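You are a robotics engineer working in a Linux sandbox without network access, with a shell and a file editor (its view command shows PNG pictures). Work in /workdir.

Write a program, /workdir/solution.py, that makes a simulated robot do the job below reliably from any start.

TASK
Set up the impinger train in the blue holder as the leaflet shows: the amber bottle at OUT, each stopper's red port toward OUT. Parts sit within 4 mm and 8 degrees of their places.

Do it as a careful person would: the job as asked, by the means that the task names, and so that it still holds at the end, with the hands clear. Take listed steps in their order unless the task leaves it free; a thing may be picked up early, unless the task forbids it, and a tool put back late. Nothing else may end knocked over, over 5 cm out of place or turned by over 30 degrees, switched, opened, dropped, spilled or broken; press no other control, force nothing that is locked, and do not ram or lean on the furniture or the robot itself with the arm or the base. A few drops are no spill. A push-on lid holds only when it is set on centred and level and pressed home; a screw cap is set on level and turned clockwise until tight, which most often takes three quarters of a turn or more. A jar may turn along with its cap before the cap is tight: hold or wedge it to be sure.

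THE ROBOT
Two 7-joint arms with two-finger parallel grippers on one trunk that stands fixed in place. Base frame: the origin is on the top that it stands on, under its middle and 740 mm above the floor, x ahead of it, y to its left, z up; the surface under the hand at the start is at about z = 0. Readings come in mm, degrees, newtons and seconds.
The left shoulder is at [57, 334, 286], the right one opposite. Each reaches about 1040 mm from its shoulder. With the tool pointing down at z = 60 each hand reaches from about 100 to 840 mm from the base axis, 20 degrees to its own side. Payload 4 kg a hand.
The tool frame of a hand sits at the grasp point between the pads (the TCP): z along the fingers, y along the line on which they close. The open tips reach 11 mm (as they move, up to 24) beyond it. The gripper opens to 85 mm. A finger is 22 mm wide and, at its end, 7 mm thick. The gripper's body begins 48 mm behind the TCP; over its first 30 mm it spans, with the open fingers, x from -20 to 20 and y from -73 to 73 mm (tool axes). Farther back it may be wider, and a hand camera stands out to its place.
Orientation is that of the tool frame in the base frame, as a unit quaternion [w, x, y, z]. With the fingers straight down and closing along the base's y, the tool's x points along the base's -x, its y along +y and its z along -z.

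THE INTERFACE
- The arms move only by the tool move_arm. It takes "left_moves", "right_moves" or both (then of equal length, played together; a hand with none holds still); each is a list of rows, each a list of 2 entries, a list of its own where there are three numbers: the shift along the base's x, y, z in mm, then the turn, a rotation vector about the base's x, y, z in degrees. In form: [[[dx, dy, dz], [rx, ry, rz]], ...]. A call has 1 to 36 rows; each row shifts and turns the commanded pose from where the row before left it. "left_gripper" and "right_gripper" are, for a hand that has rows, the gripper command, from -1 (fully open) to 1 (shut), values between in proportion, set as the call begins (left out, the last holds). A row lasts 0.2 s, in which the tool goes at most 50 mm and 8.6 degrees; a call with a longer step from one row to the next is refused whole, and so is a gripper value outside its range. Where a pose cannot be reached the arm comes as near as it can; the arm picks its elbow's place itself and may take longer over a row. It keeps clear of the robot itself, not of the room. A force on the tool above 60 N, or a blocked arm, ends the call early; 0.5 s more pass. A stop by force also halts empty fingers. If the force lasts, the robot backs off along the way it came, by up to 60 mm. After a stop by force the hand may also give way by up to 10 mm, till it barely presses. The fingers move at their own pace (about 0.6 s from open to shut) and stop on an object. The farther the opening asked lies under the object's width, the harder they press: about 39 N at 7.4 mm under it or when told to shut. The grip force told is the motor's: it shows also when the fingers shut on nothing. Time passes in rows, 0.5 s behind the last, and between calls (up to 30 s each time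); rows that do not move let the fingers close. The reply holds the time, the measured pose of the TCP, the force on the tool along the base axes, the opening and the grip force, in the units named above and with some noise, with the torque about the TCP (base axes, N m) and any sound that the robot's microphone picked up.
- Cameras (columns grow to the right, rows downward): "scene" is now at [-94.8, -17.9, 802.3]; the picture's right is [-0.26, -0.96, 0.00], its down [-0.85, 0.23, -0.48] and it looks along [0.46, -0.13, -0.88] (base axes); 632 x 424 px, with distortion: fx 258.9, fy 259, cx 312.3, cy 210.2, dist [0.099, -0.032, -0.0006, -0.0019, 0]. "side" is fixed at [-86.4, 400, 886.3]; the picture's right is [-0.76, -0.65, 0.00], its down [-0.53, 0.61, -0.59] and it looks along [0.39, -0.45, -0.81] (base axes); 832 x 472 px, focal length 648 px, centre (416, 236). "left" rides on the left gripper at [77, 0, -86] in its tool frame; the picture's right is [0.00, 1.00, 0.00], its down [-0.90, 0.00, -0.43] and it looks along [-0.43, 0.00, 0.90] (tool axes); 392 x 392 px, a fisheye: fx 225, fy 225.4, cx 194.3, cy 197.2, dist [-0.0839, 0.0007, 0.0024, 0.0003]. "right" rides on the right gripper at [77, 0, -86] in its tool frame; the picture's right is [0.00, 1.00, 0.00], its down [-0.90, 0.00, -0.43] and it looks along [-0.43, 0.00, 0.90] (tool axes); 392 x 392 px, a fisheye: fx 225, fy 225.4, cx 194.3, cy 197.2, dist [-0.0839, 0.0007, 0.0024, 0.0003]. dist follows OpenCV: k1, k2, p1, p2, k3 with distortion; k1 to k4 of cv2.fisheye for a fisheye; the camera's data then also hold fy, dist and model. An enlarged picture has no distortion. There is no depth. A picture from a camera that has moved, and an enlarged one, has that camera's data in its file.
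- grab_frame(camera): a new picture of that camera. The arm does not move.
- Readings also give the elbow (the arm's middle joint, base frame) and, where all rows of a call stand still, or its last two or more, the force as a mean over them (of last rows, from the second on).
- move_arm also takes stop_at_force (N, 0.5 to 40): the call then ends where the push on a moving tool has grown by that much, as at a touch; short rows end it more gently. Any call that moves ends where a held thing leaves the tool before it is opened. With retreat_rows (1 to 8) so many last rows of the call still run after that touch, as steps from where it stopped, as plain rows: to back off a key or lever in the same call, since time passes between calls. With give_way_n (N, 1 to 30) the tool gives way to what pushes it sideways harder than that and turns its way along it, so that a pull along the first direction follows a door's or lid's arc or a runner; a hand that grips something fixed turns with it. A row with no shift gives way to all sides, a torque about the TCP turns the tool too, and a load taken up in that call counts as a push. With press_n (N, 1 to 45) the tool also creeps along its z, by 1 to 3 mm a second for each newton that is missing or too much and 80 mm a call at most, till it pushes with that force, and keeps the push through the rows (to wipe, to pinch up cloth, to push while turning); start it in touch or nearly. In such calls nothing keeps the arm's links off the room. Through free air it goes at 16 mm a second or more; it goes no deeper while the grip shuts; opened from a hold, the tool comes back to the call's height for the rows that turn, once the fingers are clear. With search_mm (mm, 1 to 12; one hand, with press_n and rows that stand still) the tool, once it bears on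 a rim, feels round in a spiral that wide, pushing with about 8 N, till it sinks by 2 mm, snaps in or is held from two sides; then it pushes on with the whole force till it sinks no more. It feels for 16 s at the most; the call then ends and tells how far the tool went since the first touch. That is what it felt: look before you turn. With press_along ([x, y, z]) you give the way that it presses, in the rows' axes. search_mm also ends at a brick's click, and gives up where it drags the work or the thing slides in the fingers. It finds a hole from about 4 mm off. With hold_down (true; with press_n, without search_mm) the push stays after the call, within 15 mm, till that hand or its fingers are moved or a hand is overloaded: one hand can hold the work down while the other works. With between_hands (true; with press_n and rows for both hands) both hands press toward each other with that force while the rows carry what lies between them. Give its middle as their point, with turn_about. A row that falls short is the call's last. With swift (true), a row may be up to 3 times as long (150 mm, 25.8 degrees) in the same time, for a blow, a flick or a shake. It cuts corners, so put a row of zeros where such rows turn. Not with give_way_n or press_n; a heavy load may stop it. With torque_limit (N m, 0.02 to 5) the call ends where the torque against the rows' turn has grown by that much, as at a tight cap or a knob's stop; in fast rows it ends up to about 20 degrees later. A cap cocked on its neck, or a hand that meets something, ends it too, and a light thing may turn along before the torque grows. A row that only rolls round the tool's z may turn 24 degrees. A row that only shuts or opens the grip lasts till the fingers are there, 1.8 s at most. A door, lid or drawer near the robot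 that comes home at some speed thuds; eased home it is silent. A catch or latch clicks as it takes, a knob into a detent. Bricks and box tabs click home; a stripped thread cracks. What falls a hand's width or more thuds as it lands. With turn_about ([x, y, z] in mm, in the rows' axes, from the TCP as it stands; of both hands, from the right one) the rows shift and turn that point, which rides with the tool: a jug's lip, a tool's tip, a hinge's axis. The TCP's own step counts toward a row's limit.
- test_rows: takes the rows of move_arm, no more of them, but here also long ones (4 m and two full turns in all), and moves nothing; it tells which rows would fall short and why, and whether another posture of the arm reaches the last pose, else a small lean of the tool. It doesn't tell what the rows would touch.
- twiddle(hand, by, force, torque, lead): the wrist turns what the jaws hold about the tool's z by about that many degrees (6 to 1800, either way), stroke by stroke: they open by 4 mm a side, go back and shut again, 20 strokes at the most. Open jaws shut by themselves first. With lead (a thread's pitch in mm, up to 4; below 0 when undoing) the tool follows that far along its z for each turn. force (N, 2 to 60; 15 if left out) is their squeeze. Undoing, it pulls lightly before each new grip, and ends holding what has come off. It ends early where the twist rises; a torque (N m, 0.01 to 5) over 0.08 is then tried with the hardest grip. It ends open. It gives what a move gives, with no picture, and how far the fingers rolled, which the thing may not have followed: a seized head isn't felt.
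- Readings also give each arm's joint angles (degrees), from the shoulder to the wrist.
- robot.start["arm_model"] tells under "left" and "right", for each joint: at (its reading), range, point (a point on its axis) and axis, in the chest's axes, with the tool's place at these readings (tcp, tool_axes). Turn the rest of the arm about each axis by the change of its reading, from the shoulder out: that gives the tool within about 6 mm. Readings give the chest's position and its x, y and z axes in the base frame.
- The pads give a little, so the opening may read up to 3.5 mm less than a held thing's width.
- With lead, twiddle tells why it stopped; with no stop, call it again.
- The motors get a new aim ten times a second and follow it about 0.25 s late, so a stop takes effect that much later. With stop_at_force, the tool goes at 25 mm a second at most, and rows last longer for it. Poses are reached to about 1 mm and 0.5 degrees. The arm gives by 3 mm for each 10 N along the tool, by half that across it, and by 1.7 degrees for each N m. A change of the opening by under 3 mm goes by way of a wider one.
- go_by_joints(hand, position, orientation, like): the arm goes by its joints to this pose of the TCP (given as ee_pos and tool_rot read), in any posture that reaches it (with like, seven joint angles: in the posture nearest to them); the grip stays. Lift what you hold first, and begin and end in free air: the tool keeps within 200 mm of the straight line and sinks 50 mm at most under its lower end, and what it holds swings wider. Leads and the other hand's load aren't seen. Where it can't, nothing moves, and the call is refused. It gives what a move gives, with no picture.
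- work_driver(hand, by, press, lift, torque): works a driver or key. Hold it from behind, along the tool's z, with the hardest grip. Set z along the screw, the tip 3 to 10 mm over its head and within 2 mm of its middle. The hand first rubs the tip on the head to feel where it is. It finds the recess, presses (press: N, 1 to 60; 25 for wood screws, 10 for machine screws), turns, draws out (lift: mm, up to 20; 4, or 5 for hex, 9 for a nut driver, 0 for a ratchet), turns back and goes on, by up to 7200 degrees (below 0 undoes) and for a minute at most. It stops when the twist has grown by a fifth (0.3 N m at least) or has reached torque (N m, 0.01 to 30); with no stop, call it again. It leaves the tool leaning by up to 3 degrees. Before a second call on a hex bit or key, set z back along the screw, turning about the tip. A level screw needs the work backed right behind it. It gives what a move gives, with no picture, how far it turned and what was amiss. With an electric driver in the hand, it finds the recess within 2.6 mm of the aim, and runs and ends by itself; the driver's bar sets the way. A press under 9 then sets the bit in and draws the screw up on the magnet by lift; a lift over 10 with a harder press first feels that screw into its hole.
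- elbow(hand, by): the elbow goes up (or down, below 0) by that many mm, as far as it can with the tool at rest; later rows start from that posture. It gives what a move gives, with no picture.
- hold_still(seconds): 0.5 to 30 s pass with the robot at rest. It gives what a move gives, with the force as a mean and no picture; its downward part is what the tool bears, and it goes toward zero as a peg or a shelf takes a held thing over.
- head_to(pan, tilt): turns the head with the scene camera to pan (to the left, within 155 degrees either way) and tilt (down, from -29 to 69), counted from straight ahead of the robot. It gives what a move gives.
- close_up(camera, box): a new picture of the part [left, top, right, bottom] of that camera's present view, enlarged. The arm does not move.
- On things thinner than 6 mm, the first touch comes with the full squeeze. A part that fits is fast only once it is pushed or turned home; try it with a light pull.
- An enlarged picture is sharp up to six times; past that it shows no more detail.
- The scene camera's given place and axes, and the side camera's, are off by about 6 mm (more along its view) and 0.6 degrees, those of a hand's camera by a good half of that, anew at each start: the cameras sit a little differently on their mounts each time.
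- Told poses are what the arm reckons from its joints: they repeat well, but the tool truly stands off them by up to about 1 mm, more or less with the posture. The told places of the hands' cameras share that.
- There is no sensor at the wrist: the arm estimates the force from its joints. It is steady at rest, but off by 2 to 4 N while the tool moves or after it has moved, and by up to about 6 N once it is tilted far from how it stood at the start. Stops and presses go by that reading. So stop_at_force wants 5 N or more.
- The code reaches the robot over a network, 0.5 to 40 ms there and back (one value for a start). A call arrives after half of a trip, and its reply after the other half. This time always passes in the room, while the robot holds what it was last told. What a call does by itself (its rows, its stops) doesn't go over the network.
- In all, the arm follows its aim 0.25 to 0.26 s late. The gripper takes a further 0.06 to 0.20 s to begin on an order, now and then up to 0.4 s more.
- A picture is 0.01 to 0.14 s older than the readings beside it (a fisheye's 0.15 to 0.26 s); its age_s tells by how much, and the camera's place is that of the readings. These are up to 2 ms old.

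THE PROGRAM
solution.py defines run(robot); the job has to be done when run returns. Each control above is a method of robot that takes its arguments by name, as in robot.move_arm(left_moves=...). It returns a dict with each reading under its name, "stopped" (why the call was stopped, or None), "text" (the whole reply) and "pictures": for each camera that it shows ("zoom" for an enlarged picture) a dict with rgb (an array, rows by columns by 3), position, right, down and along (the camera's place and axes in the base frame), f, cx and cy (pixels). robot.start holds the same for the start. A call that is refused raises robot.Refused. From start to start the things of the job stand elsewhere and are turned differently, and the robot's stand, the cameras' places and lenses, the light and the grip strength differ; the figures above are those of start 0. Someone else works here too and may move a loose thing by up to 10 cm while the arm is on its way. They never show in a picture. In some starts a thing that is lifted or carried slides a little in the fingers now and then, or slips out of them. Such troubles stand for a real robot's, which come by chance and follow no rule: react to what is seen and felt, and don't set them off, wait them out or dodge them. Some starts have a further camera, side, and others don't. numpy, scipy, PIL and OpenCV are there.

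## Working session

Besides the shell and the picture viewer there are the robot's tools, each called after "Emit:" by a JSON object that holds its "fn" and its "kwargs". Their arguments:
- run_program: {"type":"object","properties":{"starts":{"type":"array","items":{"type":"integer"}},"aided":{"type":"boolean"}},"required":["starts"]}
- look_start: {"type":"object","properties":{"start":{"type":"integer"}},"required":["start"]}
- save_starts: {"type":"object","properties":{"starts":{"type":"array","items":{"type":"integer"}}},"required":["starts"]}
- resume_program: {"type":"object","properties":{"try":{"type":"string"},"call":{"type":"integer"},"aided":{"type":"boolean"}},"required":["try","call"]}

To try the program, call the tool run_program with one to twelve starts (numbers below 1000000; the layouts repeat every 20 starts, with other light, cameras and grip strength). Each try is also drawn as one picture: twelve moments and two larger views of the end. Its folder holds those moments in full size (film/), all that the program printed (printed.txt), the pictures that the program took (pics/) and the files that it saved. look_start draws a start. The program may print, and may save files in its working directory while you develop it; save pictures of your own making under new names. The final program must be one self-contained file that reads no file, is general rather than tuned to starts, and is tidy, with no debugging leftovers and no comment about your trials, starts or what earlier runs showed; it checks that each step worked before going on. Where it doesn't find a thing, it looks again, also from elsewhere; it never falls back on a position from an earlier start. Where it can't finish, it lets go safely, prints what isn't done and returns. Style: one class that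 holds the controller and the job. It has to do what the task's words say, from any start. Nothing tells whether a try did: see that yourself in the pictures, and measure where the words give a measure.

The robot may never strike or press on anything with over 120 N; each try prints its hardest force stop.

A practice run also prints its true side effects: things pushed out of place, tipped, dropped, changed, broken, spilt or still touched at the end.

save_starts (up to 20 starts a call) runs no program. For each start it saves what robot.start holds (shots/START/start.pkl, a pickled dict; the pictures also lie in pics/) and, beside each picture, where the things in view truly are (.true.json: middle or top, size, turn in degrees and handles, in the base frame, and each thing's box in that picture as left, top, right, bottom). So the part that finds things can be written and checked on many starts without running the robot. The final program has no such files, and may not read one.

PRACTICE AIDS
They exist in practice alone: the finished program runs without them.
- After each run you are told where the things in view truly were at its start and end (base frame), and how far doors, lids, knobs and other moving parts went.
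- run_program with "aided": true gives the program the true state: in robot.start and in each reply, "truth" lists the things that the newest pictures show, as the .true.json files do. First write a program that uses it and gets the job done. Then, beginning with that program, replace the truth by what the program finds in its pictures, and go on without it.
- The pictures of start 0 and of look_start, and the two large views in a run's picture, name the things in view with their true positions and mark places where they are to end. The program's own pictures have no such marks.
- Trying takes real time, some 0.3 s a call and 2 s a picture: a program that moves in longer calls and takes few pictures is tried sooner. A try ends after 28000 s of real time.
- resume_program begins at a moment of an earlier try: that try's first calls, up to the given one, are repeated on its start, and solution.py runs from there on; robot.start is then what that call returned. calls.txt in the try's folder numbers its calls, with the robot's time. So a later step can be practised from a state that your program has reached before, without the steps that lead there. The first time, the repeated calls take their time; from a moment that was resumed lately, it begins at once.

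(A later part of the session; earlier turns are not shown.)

View /workdir/tmp/a.png

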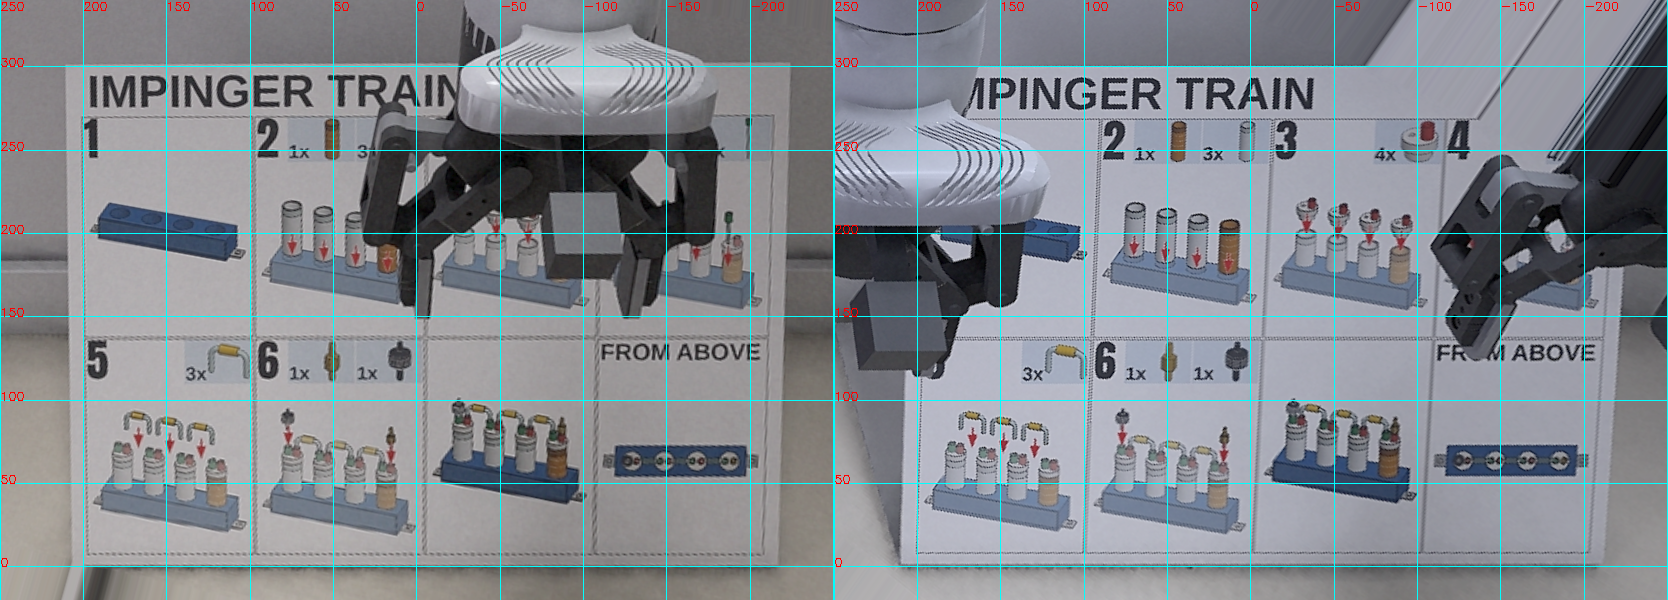

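```bash
cd /workdir; ls -la . src tools tmp runs; wc -l src/*; cat src/a_geometry.py
```

```text
.:
total 44
drwxr-xr-x  9 agent agent 4096 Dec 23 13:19 .
drwxr-xr-x 22 root  root  4096 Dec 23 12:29 ..
drwxr-xr-x  2 agent agent 4096 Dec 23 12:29 pics
drwxr-xr-x 17 agent agent 4096 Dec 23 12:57 runs
drwxr-xr-x 22 agent agent 4096 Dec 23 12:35 shots
-rw-r--r--  1 agent agent 6609 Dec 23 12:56 solution.py
drwxr-xr-x  2 agent agent 4096 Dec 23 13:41 src
drwxr-xr-x  3 agent agent 4096 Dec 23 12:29 start0
drwxr-xr-x  2 agent agent 4096 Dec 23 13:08 tmp
drwxr-xr-x  2 agent agent 4096 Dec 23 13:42 tools

runs:
total 68
drwxr-xr-x 17 agent agent 4096 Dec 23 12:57 .
drwxr-xr-x  9 agent agent 4096 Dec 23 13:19 ..
drwxr-xr-x  4 agent agent 4096 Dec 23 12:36 002_start0
drwxr-xr-x  4 agent agent 4096 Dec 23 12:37 003_start0
drwxr-xr-x  4 agent agent 4096 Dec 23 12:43 004_start0
drwxr-xr-x  4 agent agent 4096 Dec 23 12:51 005_start0
drwxr-xr-x  4 agent agent 4096 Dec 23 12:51 005_start20
drwxr-xr-x  4 agent agent 4096 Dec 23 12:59 006_start0
drwxr-xr-x  4 agent agent 4096 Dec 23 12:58 006_start1
drwxr-xr-x  4 agent agent 4096 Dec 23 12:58 006_start2
drwxr-xr-x  4 agent agent 4096 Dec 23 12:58 006_start3
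drwxr-xr-x  4 agent agent 4096 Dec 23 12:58 006_start4
drwxr-xr-x  4 agent agent 4096 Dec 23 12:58 006_start5
drwxr-xr-x  4 agent agent 4096 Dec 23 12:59 006_start6
drwxr-xr-x  4 agent agent 4096 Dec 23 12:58 006_start7
drwxr-xr-x  4 agent agent 4096 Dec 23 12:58 006_start8
drwxr-xr-x  4 agent agent 4096 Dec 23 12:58 006_start9

src:
total 68
drwxr-xr-x 2 agent agent  4096 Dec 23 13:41 .
drwxr-xr-x 9 agent agent  4096 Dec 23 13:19 ..
-rw-r--r-- 1 agent agent  6372 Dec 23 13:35 a_geometry.py
-rw-r--r-- 1 agent agent  9968 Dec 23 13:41 b_vision.py
-rw-r--r-- 1 agent agent  4870 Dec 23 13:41 c_find.py
-rw-r--r-- 1 agent agent  9037 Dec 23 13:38 d_arm.py
-rw-r--r-- 1 agent agent  3720 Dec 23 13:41 d_station.py
-rw-r--r-- 1 agent agent 13010 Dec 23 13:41 e_job.py

tmp:
total 14052
drwxr-xr-x 2 agent agent    4096 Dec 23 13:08 .
drwxr-xr-x 9 agent agent    4096 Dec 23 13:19 ..
-rw-r--r-- 1 agent agent     469 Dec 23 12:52 C.pkl
-rw-r--r-- 1 agent agent    1997 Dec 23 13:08 C2.pkl
-rw-r--r-- 1 agent agent 1261145 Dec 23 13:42 a.png
-rw-r--r-- 1 agent agent 2326501 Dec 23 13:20 b.png
-rw-r--r-- 1 agent agent 2118694 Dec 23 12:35 side0.png
-rw-r--r-- 1 agent agent 2245095 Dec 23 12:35 side12.png
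-rw-r--r-- 1 agent agent 2147820 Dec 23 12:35 side16.png
-rw-r--r-- 1 agent agent 2190461 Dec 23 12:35 side4.png
-rw-r--r-- 1 agent agent 2068882 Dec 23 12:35 side8.png

tools:
total 92
drwxr-xr-x 2 agent agent 4096 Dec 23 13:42 .
drwxr-xr-x 9 agent agent 4096 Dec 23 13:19 ..
-rw-r--r-- 1 agent agent 1259 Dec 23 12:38 cam.py
-rw-r--r-- 1 agent agent 1376 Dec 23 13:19 dev.py
-rw-r--r-- 1 agent agent 3227 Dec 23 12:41 exp_base.py
-rw-r--r-- 1 agent agent 3325 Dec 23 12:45 fit0.py
-rw-r--r-- 1 agent agent 1593 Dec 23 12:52 fit1.py
-rw-r--r-- 1 agent agent  929 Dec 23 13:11 lay.py
-rw-r--r-- 1 agent agent  379 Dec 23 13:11 meas.py
-rw-r--r-- 1 agent agent  758 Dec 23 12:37 mont.py
-rw-r--r-- 1 agent agent 3750 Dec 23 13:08 padfit.py
-rw-r--r-- 1 agent agent 1185 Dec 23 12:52 rect.py
-rw-r--r-- 1 agent agent 2723 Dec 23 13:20 shapefit.py
-rw-r--r-- 1 agent agent 1153 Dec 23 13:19 t1.py
-rw-r--r-- 1 agent agent 1460 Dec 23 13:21 t2.py
-rw-r--r-- 1 agent agent  234 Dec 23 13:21 t3.py
-rw-r--r-- 1 agent agent 1700 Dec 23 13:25 t4.py
-rw-r--r-- 1 agent agent 1055 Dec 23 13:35 t5.py
-rw-r--r-- 1 agent agent  522 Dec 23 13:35 t6.py
-rw-r--r-- 1 agent agent 1195 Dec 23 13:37 t7.py
-rw-r--r-- 1 agent agent 1067 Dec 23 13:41 t8.py
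-rw-r--r-- 1 agent agent  721 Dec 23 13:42 t9.py
-rw-r--r-- 1 agent agent  622 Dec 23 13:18 v1.py
  153 src/a_geometry.py
  215 src/b_vision.py
  106 src/c_find.py
  176 src/d_arm.py
   75 src/d_station.py
  251 src/e_job.py
  976 total
"""Builds the impinger train in the blue holder.

Lengths are in mm, angles in degrees; a pose is a 4 x 4 matrix. Every part is found by fitting
its outline to the hand cameras' pictures, and is put in by feel.
"""
from functools import lru_cache
from types import SimpleNamespace

import cv2
import numpy as np
from scipy import ndimage
from scipy.spatial.transform import Rotation

X, Y, Z = np.eye(3)
HANDS = {"left": 1, "right": -1}


# ---------------------------------------------------------------- poses

def shift(x=0.0, y=0.0, z=0.0):
    pose = np.eye(4)
    pose[:3, 3] = x, y, z
    return pose


def turn(vector):
    pose = np.eye(4)
    pose[:3, :3] = cv2.Rodrigues(np.radians(np.asarray(vector, float)))[0]
    return pose


def turn_of(pose):
    return Rotation.from_matrix(pose[:3, :3]).as_rotvec(degrees=True)


def placed(pose, point):
    """The pose's orientation at another point."""
    moved = pose.copy()
    moved[:3, 3] = point
    return moved


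def inverse(pose):
    return placed(np.block([[pose[:3, :3].T, np.zeros((3, 1))], [np.zeros(3), 1]]), -pose[:3, 3] @ pose[:3, :3])


def apply(pose, points):
    return np.asarray(points, float) @ pose[:3, :3].T + pose[:3, 3]


def length(vectors):
    return np.linalg.norm(vectors, axis=-1)


def unit(vectors):
    return vectors / (length(vectors)[..., None] + 1e-12)


def bearing(vector):
    return np.degrees(np.arctan2(vector[..., 1], vector[..., 0]))


def angle_between(a, b):
    return np.degrees(np.arccos(np.clip(unit(a) @ unit(b), -1, 1)))


def wrap(angle):
    return (angle + 180) % 360 - 180


def grid(*axes):
    return np.stack(np.meshgrid(*axes, indexing="ij"), -1)


# ---------------------------------------------------------------- shapes

def solid(start, end, radius, end_radius=None, rims=(True, True), corners=0):
    """A cone, cylinder or prism; rims says which of its ends show as an edge."""
    start, end = np.array(start, float), np.array(end, float)
    axis = unit(end - start)
    u = X if abs(axis[2]) > 0.999 else Y
    return SimpleNamespace(start=start, axes=np.array([u, np.cross(axis, u), axis]), long=length(end - start),
                           radii=(radius, radius if end_radius is None else end_radius), rims=rims, corners=corners)


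def lathe(profile, x=0.0):
    """The solids of an upright turned profile of (height, radius)."""
    return [solid((x, 0, z0), (x, 0, z1), r0, r1, rims=(i == 0 or profile[i - 1][0] == z0, True))
            for i, ((z0, r0), (z1, r1)) in enumerate(zip(profile, profile[1:])) if z1 > z0]


def ring(centre, radius):
    angles = np.linspace(0, 2 * np.pi, 49)
    return np.asarray(centre) + radius * (np.outer(np.cos(angles), X) + np.outer(np.sin(angles), Y))


def shape(solids=(), lines=(), clear=False):
    """What a camera can see of a thing: solids, and further edges as chains of points."""
    lines = [np.array(line, float) for line in lines]
    for s in solids:
        angles = np.linspace(0, 2 * np.pi, (s.corners or 48) + 1)
        spokes = np.outer(np.cos(angles), s.axes[0]) + np.outer(np.sin(angles), s.axes[1])
        s.ends = [s.start + along * s.axes[2] + r * spokes for along, r in zip((0, s.long), s.radii)]
        lines += [end for end, shown in zip(s.ends, s.rims) if shown]
        lines += [np.array(pair) for pair in zip(*s.ends)][:s.corners]
    return SimpleNamespace(solids=list(solids), lines=lines, opaque=[] if clear else list(solids), samples={})


def bend_solids():
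    solids = [solid((-12, 0, 34), (12, 0, 34), 6.1)]
    for side in (-1, 1):
        arc = np.radians([0, 22.5, 45, 67.5, 90])
        spine = [(side * 22.5, 0, 1.5)] + [(side * (12.5 + 10 * np.cos(a)), 0, 24 + 10 * np.sin(a)) for a in arc]
        solids += lathe([(0, 2.5), (1.5, 3.5)], side * 22.5)
        solids += [solid(a, b, 3.5, rims=(False, False)) for a, b in zip(spine, spine[1:])]
    return solids


def rests(form, tipped, period=360, spins=(0,)):
    """The poses in which a part rests on the table when it is tipped by this turn."""
    poses = [turn(yaw * Z) @ turn(tipped) @ turn(spin * Z) for yaw in range(0, period, 15) for spin in spins]
    corners = np.vstack([end for s in form.solids for end in s.ends])
    return [shift(z=-apply(pose, corners)[:, 2].min()) @ pose for pose in poses]


def kind(name, colour, form, width, tips, period, lying):
    """A kind of part. Its first solid has the colour; the fingers hold it over this width with their tips
    at this height. It looks the same after a turn by period, and lying lists how it may lie."""
    mark = form.solids[0].start + form.solids[0].long / 2 * form.solids[0].axes[2]
    return SimpleNamespace(name=name, colour=colour, form=form, mark=mark, width=width, tips=tips, period=period,
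                           rests=[rests(form, 0 * Z, period)] + [rests(form, *way) for way in lying])


PITCH, PORT, HOLDER_TOP, FLOOR = 62, 8.5, 42, 4
STEM = [(0, 2.5), (1.5, 3.5), (14, 3.5)]
GLASS = [(0, 18), (100, 18)]
CORK = lathe([(24, 7), (40, 7)], PORT) + lathe([(0, 13.5), (1.5, 15), (12, 15), (12, 19), (23.4, 19)])

CLEAR = kind("clear bottle", None, shape(lathe(GLASS), [ring((0, 0, 87), 18)], clear=True), 36, 75, 15, [(90 * Y, 360)])
AMBER = kind("amber bottle", "amber", shape(lathe(GLASS)), 36, 75, 15, [(90 * Y, 180)])
STOPPER = kind("stopper", "red", shape(CORK, [ring((PORT, 0, 40), 5.1), ring((-PORT, 0, 24), 3.4)]), 38, 13, 360,
               [(90 * Y, 360, range(0, 360, 45)), (69 * Y, 360, range(0, 360, 45))])
TUBE_HEAD = shape(lathe([(100, 7), (116, 7)]), [ring((0, 0, 116), 5.1)])
TUBE = kind("dip tube", "green", shape(TUBE_HEAD.solids + lathe([(0, 1.2), (4, 3), (100, 3)]),
                                       [ring((0, 0, 116), 5.1)]), 14, 102.5, 15, [(87.6 * Y, 360)])
BEND = kind("glass bend", "yellow", shape(bend_solids()), 12, 23, 180, [(85.5 * X, 360)])
FILTER = kind("inlet filter", "black", shape(lathe([(19, 11.2), (34.5, 11.2), (37.5, 3), (46, 3)])
                                             + lathe(STEM + [(19, 11.2)])), 22.5, 17, 15, [(90 * Y, 360)])
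BARB = kind("hose barb", "yellow", shape([solid((0, 0, 14), (0, 0, 29), 8.08, corners=6)] + lathe(STEM)
                                         + lathe([(29, 3.4), (41, 3.4), (45.5, 2.4)])), 14, 15.5, 60,
            [(90 * Y, 360, (30,))])
KINDS = (CLEAR, AMBER, STOPPER, TUBE, BEND, FILTER, BARB)
TUBE.rests[0] = [shift(z=6)]
```

```bash
cd /workdir; cat src/b_vision.py src/c_find.py
```

```text
# ---------------------------------------------------------------- pictures

def picture(rgb, pose, focal, centre):
    return SimpleNamespace(rgb=rgb, pose=pose, eye=pose[:3, 3], focal=focal, centre=np.array(centre, float), maps={})


def camera_pose(data):
    left, _, right = np.linalg.svd(np.stack([data["right"], data["down"], data["along"]], 1))
    pose = shift(*data["position"])
    pose[:3, :3] = left @ right
    return pose


def shrunk(pic, factor):
    if factor >= 1:
        return pic
    rgb = cv2.resize(pic.rgb, None, fx=factor, fy=factor, interpolation=cv2.INTER_AREA)
    return picture(rgb, pic.pose, pic.focal * factor, (pic.centre + 0.5) * factor - 0.5)


def project(pic, points):
    seen = (points - pic.eye) @ pic.pose[:3, :3]
    return pic.focal * seen[..., :2] / np.maximum(seen[..., 2:], 1e-3) + pic.centre


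def on_level(pic, pixel, height):
    """The point at this height that a pixel shows."""
    ray = pic.pose[:3, :3] @ np.append((pixel - pic.centre) / pic.focal, 1)
    return pic.eye + ray * (height - pic.eye[2]) / ray[2]


def scale_at(pic, point):
    """Pixels to the mm."""
    return pic.focal / max((point - pic.eye) @ pic.pose[:3, 2], 1)


def within(pic, pixels, border=2):
    return ((pixels >= border) & (pixels <= np.array(pic.rgb.shape[1::-1]) - 1 - border)).all(-1)


def sample(image, pixels):
    pixels = pixels.astype(np.float32)
    return cv2.remap(image, pixels[..., 0], pixels[..., 1], cv2.INTER_LINEAR, borderMode=cv2.BORDER_REPLICATE)


def tones(pic):
    if "tones" not in pic.maps:
        pic.maps["tones"] = np.sqrt(cv2.GaussianBlur(pic.rgb.astype(np.float32), (0, 0), 0.8) + 4)
    return pic.maps["tones"]


def edge_field(pic, blur):
    """How surely an edge runs through each pixel, with its direction as a doubled angle."""
    if blur not in pic.maps:
        gx, gy = cv2.Sobel(tones(pic), -1, 1, 0) / 8, cv2.Sobel(tones(pic), -1, 0, 1) / 8
        power = (gx * gx + gy * gy).sum(2)
        field = np.dstack([(gx * gx - gy * gy).sum(2), (2 * gx * gy).sum(2)]) / (power + 0.12 ** 2)[..., None]
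        pic.maps[blur] = cv2.GaussianBlur(field, (0, 0), blur)
    return pic.maps[blur]


def doubled(normals):
    return np.stack([normals[:, 0] ** 2 - normals[:, 1] ** 2, 2 * normals[:, 0] * normals[:, 1]], 1)


def tint(pic, colour):
    """The pixels that have one of the parts' colours."""
    if colour not in pic.maps:
        hue, saturation, value = cv2.split(cv2.cvtColor(pic.rgb.astype(np.float32) / 255, cv2.COLOR_RGB2HSV))
        if colour == "black":
            span = 2 * round(np.clip(40 * scale_at(pic, on_level(pic, np.array(value.shape[::-1]) / 2, 25)), 10, 120)) + 1
            ground = cv2.medianBlur(pic.rgb.max(2), span) / 255
            mask = (value < 0.66 * ground) & (saturation < 0.35)
        else:
            middle, spread, least = HUES[colour]
            mask = (abs(wrap(hue - middle)) < spread) & (saturation > least) & (value > 0.06)
        pic.maps[colour] = mask
    return pic.maps[colour]


HUES = {"red": (357, 14, 0.33), "yellow": (44, 13, 0.5), "amber": (19, 19, 0.42), "green": (140, 35, 0.3),
        "blue": (217, 16, 0.36)}


# ---------------------------------------------------------------- fitting outlines

def hidden(solids, points, eye):
    """Which points have a solid between them and the eye."""
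    ahead = points[:, None] + unit(eye - points)[:, None] * np.geomspace(0.7, 110, 22)[:, None]
    covered = np.zeros(len(points), bool)
    for s in solids:
        local = (ahead - s.start) @ s.axes.T
        share = local[..., 2] / s.long
        radius = (s.radii[0] + share * (s.radii[1] - s.radii[0])) * (0.87 if s.corners else 1) - 0.15
        covered |= ((share > 0.002) & (share < 0.998) & (local[..., 0] ** 2 + local[..., 1] ** 2 < radius ** 2)).any(1)
    return covered


def spread_along(lines, step):
    points, tangents = [np.zeros((0, 3))], [np.zeros((0, 3))]
    for line in lines:
        run = np.append(0, np.cumsum(length(np.diff(line, axis=0))))
        count = max(1, round(run[-1] / step))
        at = (np.arange(count) + 0.5) * run[-1] / count
        piece = np.searchsorted(run, at) - 1
        tangents.append(unit(line[piece + 1] - line[piece]))
        points.append(line[piece] + tangents[-1] * (at - run[piece])[:, None])
    return np.vstack(points), np.vstack(tangents)


def flanks(solids, eye):
    """The lines along which round solids turn away from the eye."""
    for s in solids:
        x, y, z = s.axes @ (eye - s.start)
        radius = s.radii[0] + z / s.long * (s.radii[1] - s.radii[0])
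        if not s.corners and abs(radius) < np.hypot(x, y):
            for side in (-1, 1):
                angle = np.arctan2(y, x) + side * np.arccos(radius / np.hypot(x, y))
                spoke = np.cos(angle) * s.axes[0] + np.sin(angle) * s.axes[1]
                yield np.array([s.start + s.radii[0] * spoke, s.start + s.long * s.axes[2] + s.radii[1] * spoke])


def outline(pic, form, pose, step, screen=None):
    """The edges that a thing at this pose shows: points, pixels, pixel normals and weights."""
    eye = apply(inverse(pose), pic.eye)
    if step not in form.samples:
        form.samples[step] = spread_along(form.lines, step)
    points, tangents = map(np.vstack, zip(form.samples[step], spread_along(flanks(form.solids, eye), step)))
    shown = ~hidden(form.opaque, points, eye)
    points, tangents = apply(pose, points[shown]), tangents[shown] @ pose[:3, :3].T
    pixels = project(pic, points)
    shown = within(pic, pixels)
    if screen is not None:
        shown &= ~screen(points, pic.eye)
    points, tangents, pixels = points[shown], tangents[shown], pixels[shown]
    run = unit(project(pic, points + 0.1 * tangents) - pixels)
    weights = length(np.cross(tangents, unit(points - pic.eye)))
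    return points, pixels, np.stack([run[:, 1], -run[:, 0]], 1), weights


def nearest_edges(pic, pixels, normals, reach):
    """How far along each normal the picture's edge lies, and how strong it is."""
    offsets = np.arange(-reach - 1, reach + 1.01, 0.25)
    across = pixels[:, None] + offsets[:, None] * normals[:, None]
    sideways = normals[:, None, ::-1] * [1, -1]
    profile = sum(sample(tones(pic), across + k * sideways) for k in (-1, 0, 1)) / 3
    slope = 4 * length(ndimage.gaussian_filter1d(profile, 2, axis=1, order=1, mode="nearest"))
    before, here, after = slope[:, :-2], slope[:, 1:-1], slope[:, 2:]
    merit = np.sqrt(here) * ((here >= before) & (here > after)) * np.exp(-(offsets[1:-1] / reach) ** 2)
    best = np.arange(len(pixels)), merit.argmax(1)
    finer = 0.5 * (before - after)[best] / np.minimum((before - 2 * here + after)[best], -1e-9)
    return offsets[1:-1][best[1]] + 0.25 * np.clip(finer, -1, 1), here[best] * (merit[best] > 0)


def align(views, pose, frame, freedom, reaches=(5, 3, 2, 1.5), step=1.0, screen=None):
    """Moves a thing until its outline lies on the edges in the views, given as (picture, shape).

    freedom holds how far it may likely be off: three shifts and three turns about the frame's axes.
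    """
    prior = 1 / np.maximum(freedom, 1e-4) ** 2
    change = np.zeros(6)
    moved = pose
    for reach in reaches:
        rows, gaps, trust = [np.zeros((0, 6))], [[]], [[]]
        for pic, form in views:
            points, pixels, normals, weights = outline(pic, form, moved, step, screen)
            if len(points):
                gap, strength = nearest_edges(pic, pixels, normals, reach)
                pull = np.stack([((project(pic, points + 0.01 * axis) - pixels) * normals).sum(1) * 100
                                 for axis in frame[:3, :3].T], 1)
                arms = apply(inverse(frame), points) - change[:3]
                rows.append(np.hstack([pull, np.radians(np.cross(arms, pull))]))
                gaps.append(gap)
                trust.append(weights * strength ** 2 / (strength ** 2 + 0.15 ** 2))
        rows, gaps, trust = np.vstack(rows), np.concatenate(gaps), np.concatenate(trust)
        delta = np.zeros(6)
        for width in (reach, reach / 2, reach / 3, reach / 3):
            weights = trust / (1 + ((gaps - rows @ delta) / width) ** 2) ** 2
            delta = np.linalg.solve(rows.T @ (weights[:, None] * rows) + np.diag(prior),
                                    rows.T @ (weights * gaps) - prior * change)
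        change += delta
        moved = frame @ placed(turn(change[3:]), change[:3]) @ inverse(frame) @ pose
    return moved


def agreement(pic, form, pose, step=1.0, screen=None):
    """The share of a thing's outline that the picture bears out, 0 to 1."""
    _, pixels, normals, weights = outline(pic, form, pose, step, screen)
    if len(pixels) < 8:
        return 0.0
    gap, strength = nearest_edges(pic, pixels, normals, 2)
    field = unit(sample(edge_field(pic, 0.6), (pixels + gap[:, None] * normals)[None])[0])
    along = np.clip((field * doubled(normals)).sum(1), 0, 1) ** 2
    merit = along * np.exp(-0.5 * gap ** 2) * strength ** 2 / (strength ** 2 + 0.08 ** 2)
    return float(weights @ merit / weights.sum())


def best_shift(views, pose, shifts, step, screen=None, blur=1.0):
    """The pose, moved by that one of the shifts which lays its outline best on the edges, with its merit."""
    merit, total = np.zeros(len(shifts)), 1e-6
    for pic, form in views:
        points, _, normals, weights = outline(pic, form, pose, step, screen)
        if len(points) >= 8:
            field = sample(edge_field(pic, blur), project(pic, points + shifts[:, None]))
            merit += field.reshape(len(shifts), -1) @ (doubled(normals) * weights[:, None]).ravel()
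            total += weights.sum()
    return merit.max() / total, shift(*shifts[merit.argmax()]) @ pose


def shifts_within(reach, step):
    """A grid of shifts within a reach along x, y and z."""
    counts = np.ceil(np.divide(reach, step)).astype(int)
    return grid(*[np.arange(-n, n + 1) for n in counts]).reshape(-1, 3) * np.asarray(step, float)


# ---------------------------------------------------------------- finding loose parts

def colour_match(pic, what, pose):
    """How well the part's coloured piece fills a patch of its colour, up to 1."""
    if what.colour is None:
        mask = ~(tint(pic, "amber") | tint(pic, "red"))
    else:
        mask = tint(pic, what.colour)
    body, piece = np.zeros((2, *mask.shape), np.uint8)
    for s in what.form.solids:
        hull = cv2.convexHull(project(pic, apply(pose, np.vstack(s.ends))).round().astype(np.int32))
        cv2.fillConvexPoly(body, hull, 1)
        if s is what.form.solids[0]:
            piece[:] = body
    if not piece.any():
        return 0.0
    if what.colour is None:
        return 1 - 5 * (~mask[piece > 0]).mean()
    away = cv2.distanceTransform(1 - body, cv2.DIST_L2, 3) / scale_at(pic, pose[:3, 3])
    around = (away > 2) & (away < 7)
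    return mask[piece > 0].mean() - 1.5 * mask[around].sum() / max(around.sum(), 1)


def seen_as(what, pose):
    """A tube that stands in its rack shows only its head."""
    return TUBE_HEAD if what is TUBE and pose[2, 2] > 0.9 else what.form


def in_full(pic, what, pose):
    corners = np.vstack([end[::6] for s in seen_as(what, pose).solids for end in s.ends])
    return within(pic, project(pic, apply(pose, corners)), -3).all()


def resting_fit(pic, what, pose, step, screen, reaches=(3, 2, 1.5)):
    """Fits a part that rests on the table."""
    standing = pose[2, 2] > 0.99
    centre = apply(pose, what.mark)
    freedom = [5, 5, 0, 0, 0, 0 if standing and what.period == 15 else 10]
    pose = align([(pic, seen_as(what, pose))], pose, shift(*centre), freedom, reaches, step, screen)
    if what is STOPPER and not standing:
        pose = align([(pic, what.form)], pose, pose, [0, 0, 0, 0, 0, 20], reaches, step, screen)
    return pose


def match(pic, what, pixel, reach, ways, screen):
    """The resting pose in which a part explains the picture best near a pixel, and its score."""
    best = SimpleNamespace(kind=what, pose=None, score=0.0)
    for poses in ways:
        tries = []
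        for pose in poses:
            mark = apply(pose, what.mark)
            point = on_level(pic, pixel, mark[2])
            shifts = shifts_within((reach, reach, 0), 1.3) / scale_at(pic, point)
            tries.append(best_shift([(pic, seen_as(what, pose))], shift(*(point - mark)) @ pose, shifts, 2.5))
        for merit, pose in sorted(tries, key=lambda t: -t[0])[:2]:
            if merit > 0.2:
                pose = resting_fit(pic, what, pose, 1.5, screen)
                score = agreement(pic, seen_as(what, pose), pose, 1.5, screen)
                score *= np.clip(colour_match(pic, what, pose) / 0.55, 0, 1)
                if score > best.score:
                    best.pose, best.score = pose, score
        if best.score > 0.68:
            break
    return best


def seeds(pic, what):
    """Pixels at which a part of this kind may be, each with how far off it may be."""
    if what.colour is None:
        busy = cv2.blur(length(edge_field(pic, 1.0)), (41, 41))
        pixels = grid(*[np.arange(14, size, 28) for size in busy.shape[::-1]]).reshape(-1, 2)
        return [(pixel, 15) for pixel in pixels if busy[pixel[1], pixel[0]] > 0.06]
    mask = tint(pic, what.colour).astype(np.uint8)
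    mask = cv2.morphologyEx(mask, cv2.MORPH_CLOSE, np.ones((3, 3)))
    mask = cv2.morphologyEx(mask, cv2.MORPH_OPEN, np.ones((3, 3)))
    _, _, stats, centres = cv2.connectedComponentsWithStats(mask)
    piece = what.form.solids[0]
    found = []
    for area, centre in zip(stats[1:, cv2.CC_STAT_AREA], centres[1:]):
        scale = scale_at(pic, on_level(pic, centre, what.mark[2]))
        if 0.6 * piece.radii[0] ** 2 < area / scale ** 2 < 8 * piece.radii[0] * (piece.radii[0] + piece.long):
            found.append((centre, round(0.3 * piece.long * scale) + 2))
    return found


def overlap(a, b):
    """Whether two finds claim the same room."""
    (p, r), (q, s) = [(apply(part.pose, part.kind.mark), part.kind.form.solids[0].radii[0]) for part in (a, b)]
    return length((p - q)[:2]) < max(r + s, 16) - 2


def detect(pic, allowed, screen=None, fallen=False):
    """The parts in a picture, at points that allowed accepts; lying clear bottles only with fallen."""
    finds = []
    for what in KINDS:
        ways = what.rests if what.colour or fallen else what.rests[:1]
        for pixel, reach in seeds(pic, what):
            if within(pic, pixel, 10) and allowed(on_level(pic, pixel, what.mark[2]), pic.eye):
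                finds.append(match(pic, what, pixel, reach, ways, screen))
    parts = []
    for find in sorted(finds, key=lambda find: -find.score):
        if find.score > 0.3 and not any(overlap(find, part) for part in parts):
            parts.append(find)
    return [part for part in parts if in_full(pic, part.kind, part.pose)]
```

```bash
cd /workdir; cat src/d_arm.py src/d_station.py
```

```text
# ---------------------------------------------------------------- arm and gripper

UPPER_ARM, FOREARM, HAND = 421, 314, 309
OUTWARD = turn(180 * X)
CAMERA = shift(77, 0, -86) @ turn(-25.5 * Y) @ turn(90 * Z)


def shoulder(hand):
    return np.array([60.0, 330 * HANDS[hand], 286])


def posture(hand, poses):
    """The joint angles, with the elbow up, for tool poses, and by how many degrees they keep off the limits."""
    x, z = poses[..., :3, 0], poses[..., :3, 2]
    wrist = poses[..., :3, 3] - HAND * z - shoulder(hand)
    span, out = length(wrist), unit(wrist * [1, 1, 0])
    across = np.cross(Z, out)

    def corner(a, b, opposite):
        return np.arccos(np.clip((a * a + b * b - opposite * opposite) / (2 * a * b), -1, 1))

    def about(axis, a, b):
        return np.arctan2((np.cross(a, b) * axis).sum(-1), (a * b).sum(-1))

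    rise = np.arcsin(wrist[..., 2] / span) + corner(UPPER_ARM, span, FOREARM)
    fore = unit(wrist - UPPER_ARM * (np.cos(rise)[..., None] * out + np.sin(rise)[..., None] * Z))
    hinge = unit(np.cross(fore, z))
    angles = np.degrees(np.stack([about(Z, X, out), np.pi / 2 - rise, 0 * span, np.pi - corner(UPPER_ARM, FOREARM, span),
                                  about(fore, across, hinge), about(hinge, fore, z),
                                  about(-z, np.cross(z, hinge), x)], -1))
    low, high = np.array([[-150, -60, -1e3, 25, -100, 8, -160], [150, 100, 1e3, 143, 100, 110, 160]])
    slack = np.minimum(angles - low, high - angles).min(-1)
    return angles, np.minimum(slack, (length(wrist[..., :2]) - 130) / 3)


def swing(hand, start, end, roll_now):
    """Poses from start to end that go round the arm's base and keep the wrist's roll within its range."""
    def spelled(pose, roll_near):
        wrist = pose[:3, 3] - HAND * pose[:3, 2] - shoulder(hand)
        local = turn(-bearing(wrist) * Z) @ pose @ OUTWARD
        lean = unit(np.cross(Z, local[:3, 2])) * angle_between(Z, local[:3, 2])
        roll = roll_near + wrap(bearing((turn(-lean) @ local)[:3, 0]) - roll_near)
        return np.array([bearing(wrist), length(wrist[:2]), pose[2, 3], roll, *lean])

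    poses = []
    for way, radius, height, roll, *lean in np.linspace(spelled(start, roll_now), spelled(end, posture(hand, end)[0][6]), 25):
        pose = shift(*shoulder(hand)[:2]) @ turn(way * Z) @ shift(radius) @ turn(lean) @ turn(roll * Z) @ OUTWARD @ shift(z=HAND)
        pose[2, 3] = height
        poses.append(pose)
    return np.array(poses)


def rows_along(poses, pace):
    """Rows for move_arm that follow the poses at up to pace mm a row, gently at both ends."""
    turns = [turn_of(b @ inverse(a)) for a, b in zip(poses, poses[1:])]
    costs = np.maximum(length(np.diff([pose[:3, 3] for pose in poses], axis=0)) / pace, length(np.array(turns)) / 8)
    run = np.append(0, np.cumsum(costs + 1e-6))
    count = 1
    while True:
        speeds = np.minimum(1, np.minimum(np.arange(count) + 1, count - np.arange(count)) / 2.5)
        if speeds.sum() >= run[-1]:
            break
        count += 1
    stops = [poses[0]]
    for at in np.cumsum(speeds) / speeds.sum() * run[-1]:
        i = int(np.clip(np.searchsorted(run, at) - 1, 0, len(turns) - 1))
        share = (at - run[i]) / (run[i + 1] - run[i])
        stops.append(placed(turn(share * turns[i]) @ poses[i], (1 - share) * poses[i][:3, 3] + share * poses[i + 1][:3, 3]))
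    return [[(b - a)[:3, 3].tolist(), turn_of(b @ inverse(a)).tolist()] for a, b in zip(stops, stops[1:])]


def fingertip(width):
    """How far the fingers reach beyond the TCP at this opening."""
    return np.sqrt(57.49 ** 2 - (width / 2 - 5.7) ** 2) - 33


def pad_edges(width):
    """The edges of the finger pads that the hand's own camera sees."""
    edges = np.array([[(11, 1.54, -35.5), (11, 1.54, -6)], [(11, 6.53, -35.5), (11, 6.53, -6)],
                      [(11, 2.5, -37.5), (11, 5.5, -37.5)], [(-11, 0, -33), (-11, 0, -6)], [(-5, 0, 0), (5, 0, 0)],
                      [(9.5, 2.5, -1.32), (9.5, 5.5, -1.32)]]) + [0, width / 2, fingertip(width) + 0.1]
    return shape(lines=[*edges, *(edges * [1, -1, 1])])


@lru_cache(None)
def tool_balls(width):
    """The hand as balls: x, y, z and radius in the tool frame."""
    finger = [(x, 3.8, z, 3.9) for x in (-7, 0, 7) for z in (-4, -11, -18, -26, -34)]
    finger += [(0, 7.5, -13, 7.5), (0, 7.5, -22, 7.5), (0, 7.5, -31, 7.5), (0, 19, -47, 13), (12, 7, -44, 8), (-12, 7, -44, 8)]
    half = np.vstack([np.array(finger) + [0, width / 2, fingertip(width), 0],
                      [(0, max(42, width / 2 + 12), -68, 21), (0, 22, -72, 20), (52, 22, -168, 31)]])
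    body = [(0, 0, -100, 39), (82, 0, -98, 27), (50, 0, -112, 16)] + [(0, 0, z, 48) for z in (-140, -190, -245, -300)]
    return np.vstack([half, half * [1, -1, 1, 1], body])


def part_balls(what, pose):
    """A part as balls."""
    balls = []
    for s in what.form.solids:
        radius = max(s.radii)
        for along in np.linspace(0, s.long, 2 + int(s.long / 12)):
            balls.append((*apply(pose, s.start + along * s.axes[2]), radius))
    return np.array(balls)


def behind_fingers(tool, width, points, eye):
    """Which points the fingers or the palm hide from the eye."""
    points, eye = apply(inverse(tool), points), apply(inverse(tool), eye)
    ahead = points[:, None] + unit(eye - points)[:, None] * np.geomspace(0.5, 500, 110)[:, None]
    x, y, z = abs(ahead[..., 0]), abs(ahead[..., 1]) - width / 2, ahead[..., 2] - fingertip(width)
    pad = (x < 11.3) & (y > -0.3) & (y < 7.8) & (z < 0.3) & (z > -38)
    link = (x < 8) & (y > 7) & (y < 15) & (z < -6) & (z > -44)
    knuckle = (x < 20) & (y > 0) & (y < 32) & (z < -36) & (z > -70)
    palm = (x < 38) & (y + width / 2 < 60) & (ahead[..., 2] < -62) & (ahead[..., 2] > -150)
    return (pad | link | knuckle | palm).any(1)


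def grasps(what, pose):
    """The ways to take a resting part: the tool's pose in the part's frame, the width and how much it costs."""
    def by_axis(tips, width, way, lean):
        tilt = np.radians(abs(lean))
        return (shift(z=tips + np.cos(tilt) + 6 * np.sin(tilt) + 5) @ turn(way * Z) @ turn((180 + lean) * Y)
                @ shift(z=6 - fingertip(width)))

    found = []
    for lean in (0, 10, -10, 20, -20, 30, -30, 37, -37, 45, -45, 53, -53):
        sunk = {BARB.name: 5, TUBE.name: 1.5}.get(what.name, 0) * (abs(lean) > 40)
        if what is BEND:
            for way in (0, 180):
                found.append((by_axis(5, 52, way + 90, lean), 52, 100))
                for roll in (0, 12, -12, 24, -24, 36, -36):
                    grasp = shift(z=34) @ turn(roll * X) @ turn(way * Z) @ turn((180 + lean) * Y) @ shift(z=11 - fingertip(12))
                    found.append((grasp, 12, abs(roll) * 0.7))
        else:
            for way in range(0, 360, 30 if what is BARB else 15):
                width, cost = (16, 25) if what is BARB and way % 60 else (what.width, 0)
                found.append((by_axis(what.tips - sunk, width, way, lean), width, cost))
    ways = []
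    for grasp, width, cost in found:
        tool = pose @ grasp
        balls = tool_balls(width)
        lift = 0.8 - (apply(tool, balls[:, :3])[:, 2] - balls[:, 3]).min()
        lean = angle_between(tool[:3, 2], -Z)
        if lean < 56 and lift < (1 if pose[2, 2] > 0.9 else 8):
            grasp = inverse(pose) @ shift(z=max(lift, 0)) @ tool
            ways.append(SimpleNamespace(grasp=grasp, width=width, cost=cost + lean + angle_between(grasp[:3, 2], -Z)))
    return ways


# ---------------------------------------------------------------- the holder and the train

def holder_shape():
    rim = [(-125, -30, 0), (125, -30, 0), (125, 30, 0), (-125, 30, 0), (-125, -30, 0)]
    return shape(lines=[np.add(line, HOLDER_TOP * Z) for line in [rim] + [ring((x, 0, 0), 18.3) for x in HOLES]])


def train():
    """The leaflet's steps. The holder's frame has x toward OUT; a slot's part goes depth mm into those it is on."""
    def slot(what, x, z, depth, on):
        return SimpleNamespace(kind=what, place=shift(x, 0, FLOOR + z), depth=depth, on=on, part=None, tries=0)

    bottles = [slot(AMBER if x == HOLES[-1] else CLEAR, x, 0, HOLDER_TOP - FLOOR, []) for x in HOLES]
    stoppers = [slot(STOPPER, x, 88, 12, [bottle]) for x, bottle in zip(HOLES, bottles)]
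    tubes = [slot(TUBE, x - PORT, 12, 100, [stopper]) for x, stopper in zip(HOLES, stoppers)]
    bends = [slot(BEND, HOLES[i] + PITCH / 2, 114, 14, [stoppers[i], tubes[i + 1]]) for i in range(3)]
    ends = [slot(FILTER, HOLES[0] - PORT, 114, 14, [tubes[0]]), slot(BARB, HOLES[-1] + PORT, 114, 14, [stoppers[-1]])]
    return bottles + stoppers + tubes + bends + ends


HOLES = [(i - 1.5) * PITCH for i in range(4)]
HOLDER = holder_shape()
ROBOT = [s for hand in HANDS for s in (solid((*shoulder(hand)[:2], 0), (*shoulder(hand)[:2], 220), 48),
                                       solid((*shoulder(hand)[:2], 220), (*shoulder(hand)[:2], 340), 62))]
ROBOT += [solid((0, 0, 0), (0, 0, 115), 62), solid((-20, 0, 115), (-100, 0, 800), 45)]


@lru_cache(256)
def placed_solids(name, pose_bytes):
    pose = np.frombuffer(pose_bytes).reshape(4, 4)
    solids = next(what for what in KINDS if what.name == name).form.solids
    return [solid(apply(pose, s.start), apply(pose, s.start + s.long * s.axes[2]), max(s.radii)) for s in solids]


# ---------------------------------------------------------------- the station, as the head sees it

CELL = 4
GROUND = grid(np.arange(-60, 900, CELL), np.arange(-1200, 1200, CELL), [0.0])[:, :, 0]


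def holder_in(pic):
    """The holder's pose, x to the right as the camera sees it, or None."""
    _, labels, stats, _ = cv2.connectedComponentsWithStats(tint(pic, "blue").astype(np.uint8))
    for label in 1 + np.argsort(-stats[1:, cv2.CC_STAT_AREA])[:6]:
        pixels = np.argwhere(labels == label)[:, ::-1]
        points = np.array([on_level(pic, pixel, HOLDER_TOP)[:2] for pixel in pixels[::1 + len(pixels) // 2000]])
        middle, sides, way = cv2.minAreaRect(points.astype(np.float32))
        if 215 < max(sides) < 300 and 45 < min(sides) < 110:
            pose = shift(*middle) @ turn((way + 90 * (sides[1] > sides[0])) * Z)
            pose = pose if apply(inverse(pose), pic.eye)[1] < 0 else pose @ turn(180 * Z)
            views = [(shrunk(pic, 1 / scale_at(pic, pose[:3, 3])), HOLDER)]
            tries = [best_shift(views, pose @ turn(a * Z), shifts_within((24, 24, 0), 1.5), 4) for a in range(-3, 4)]
            pose = max(tries, key=lambda attempt: attempt[0])[1]
            pose = align([(pic, HOLDER)], pose, pose, (5, 5, 0, 0, 0, 3), step=3)
            if agreement(pic, HOLDER, pose, 3) > 0.45:
                return pose
    return None


def shows_arrow(pic, holder):
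    """Whether the holder's near side bears the IN -> OUT arrow, which reads from left to right."""
    face = apply(holder, grid(np.arange(-60, 60.0), [-30], np.arange(10, 32, 0.5))[:, 0])
    red = sample(pic.rgb[..., 0], project(pic, face)).astype(float)
    return np.median(red.max(1) / (np.median(red, 1) + 4)) > 1.4


def clutter(pics):
    """The cells of GROUND in which the pictures show edges, or nothing at all."""
    marked, seen = np.zeros((2, *GROUND.shape[:2]), bool)
    for pic in pics:
        pixels = project(pic, GROUND)
        shown = within(pic, pixels)
        edges = cv2.dilate(length(edge_field(pic, 1.0)), np.ones((3, 3)))
        marked |= shown & (sample(edges, pixels) > 0.3)
        seen |= shown
    return marked, ~seen


def leaflet_box(marked, holder):
    """The leaflet that leans behind the holder as a box, (pose, half sizes), or None."""
    def disc(size):
        return cv2.getStructuringElement(cv2.MORPH_ELLIPSE, (size // CELL, size // CELL))

    behind = apply(inverse(holder), GROUND)
    marked = marked & (abs(behind[..., 1]) > 110) & (GROUND[..., 0] > holder[0, 3])
    sheets = cv2.morphologyEx(marked.astype(np.uint8), cv2.MORPH_CLOSE, disc(52))
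    sheets = cv2.morphologyEx(sheets, cv2.MORPH_OPEN, np.ones((15, 45)))
    columns = np.flatnonzero(sheets.any(0))
    x, y = GROUND[sheets.argmax(0)[columns], columns, :2].T
    best = np.zeros(len(x), bool)
    for slope in np.arange(-0.3, 0.31, 0.02):
        for front in (x - slope * y)[abs(y - holder[1, 3]) < 150][::4]:
            on = (abs(x - slope * y - front) < 10) & (abs(y - holder[1, 3]) < 400)
            best = on if on.sum() > best.sum() else best
    if best.sum() * CELL < 200:
        return None
    line = np.polyfit(y[best], x[best], 1)
    middle = (y[best].min() + y[best].max()) / 2
    foot = shift(np.polyval(line, middle) + 4, middle) @ turn(-np.degrees(np.arctan(line[0])) * Z)
    return foot @ turn(-55 * Y) @ shift(150, 0, -120), np.array([150, max(np.ptp(y[best]) / 2, 215), 120])
```

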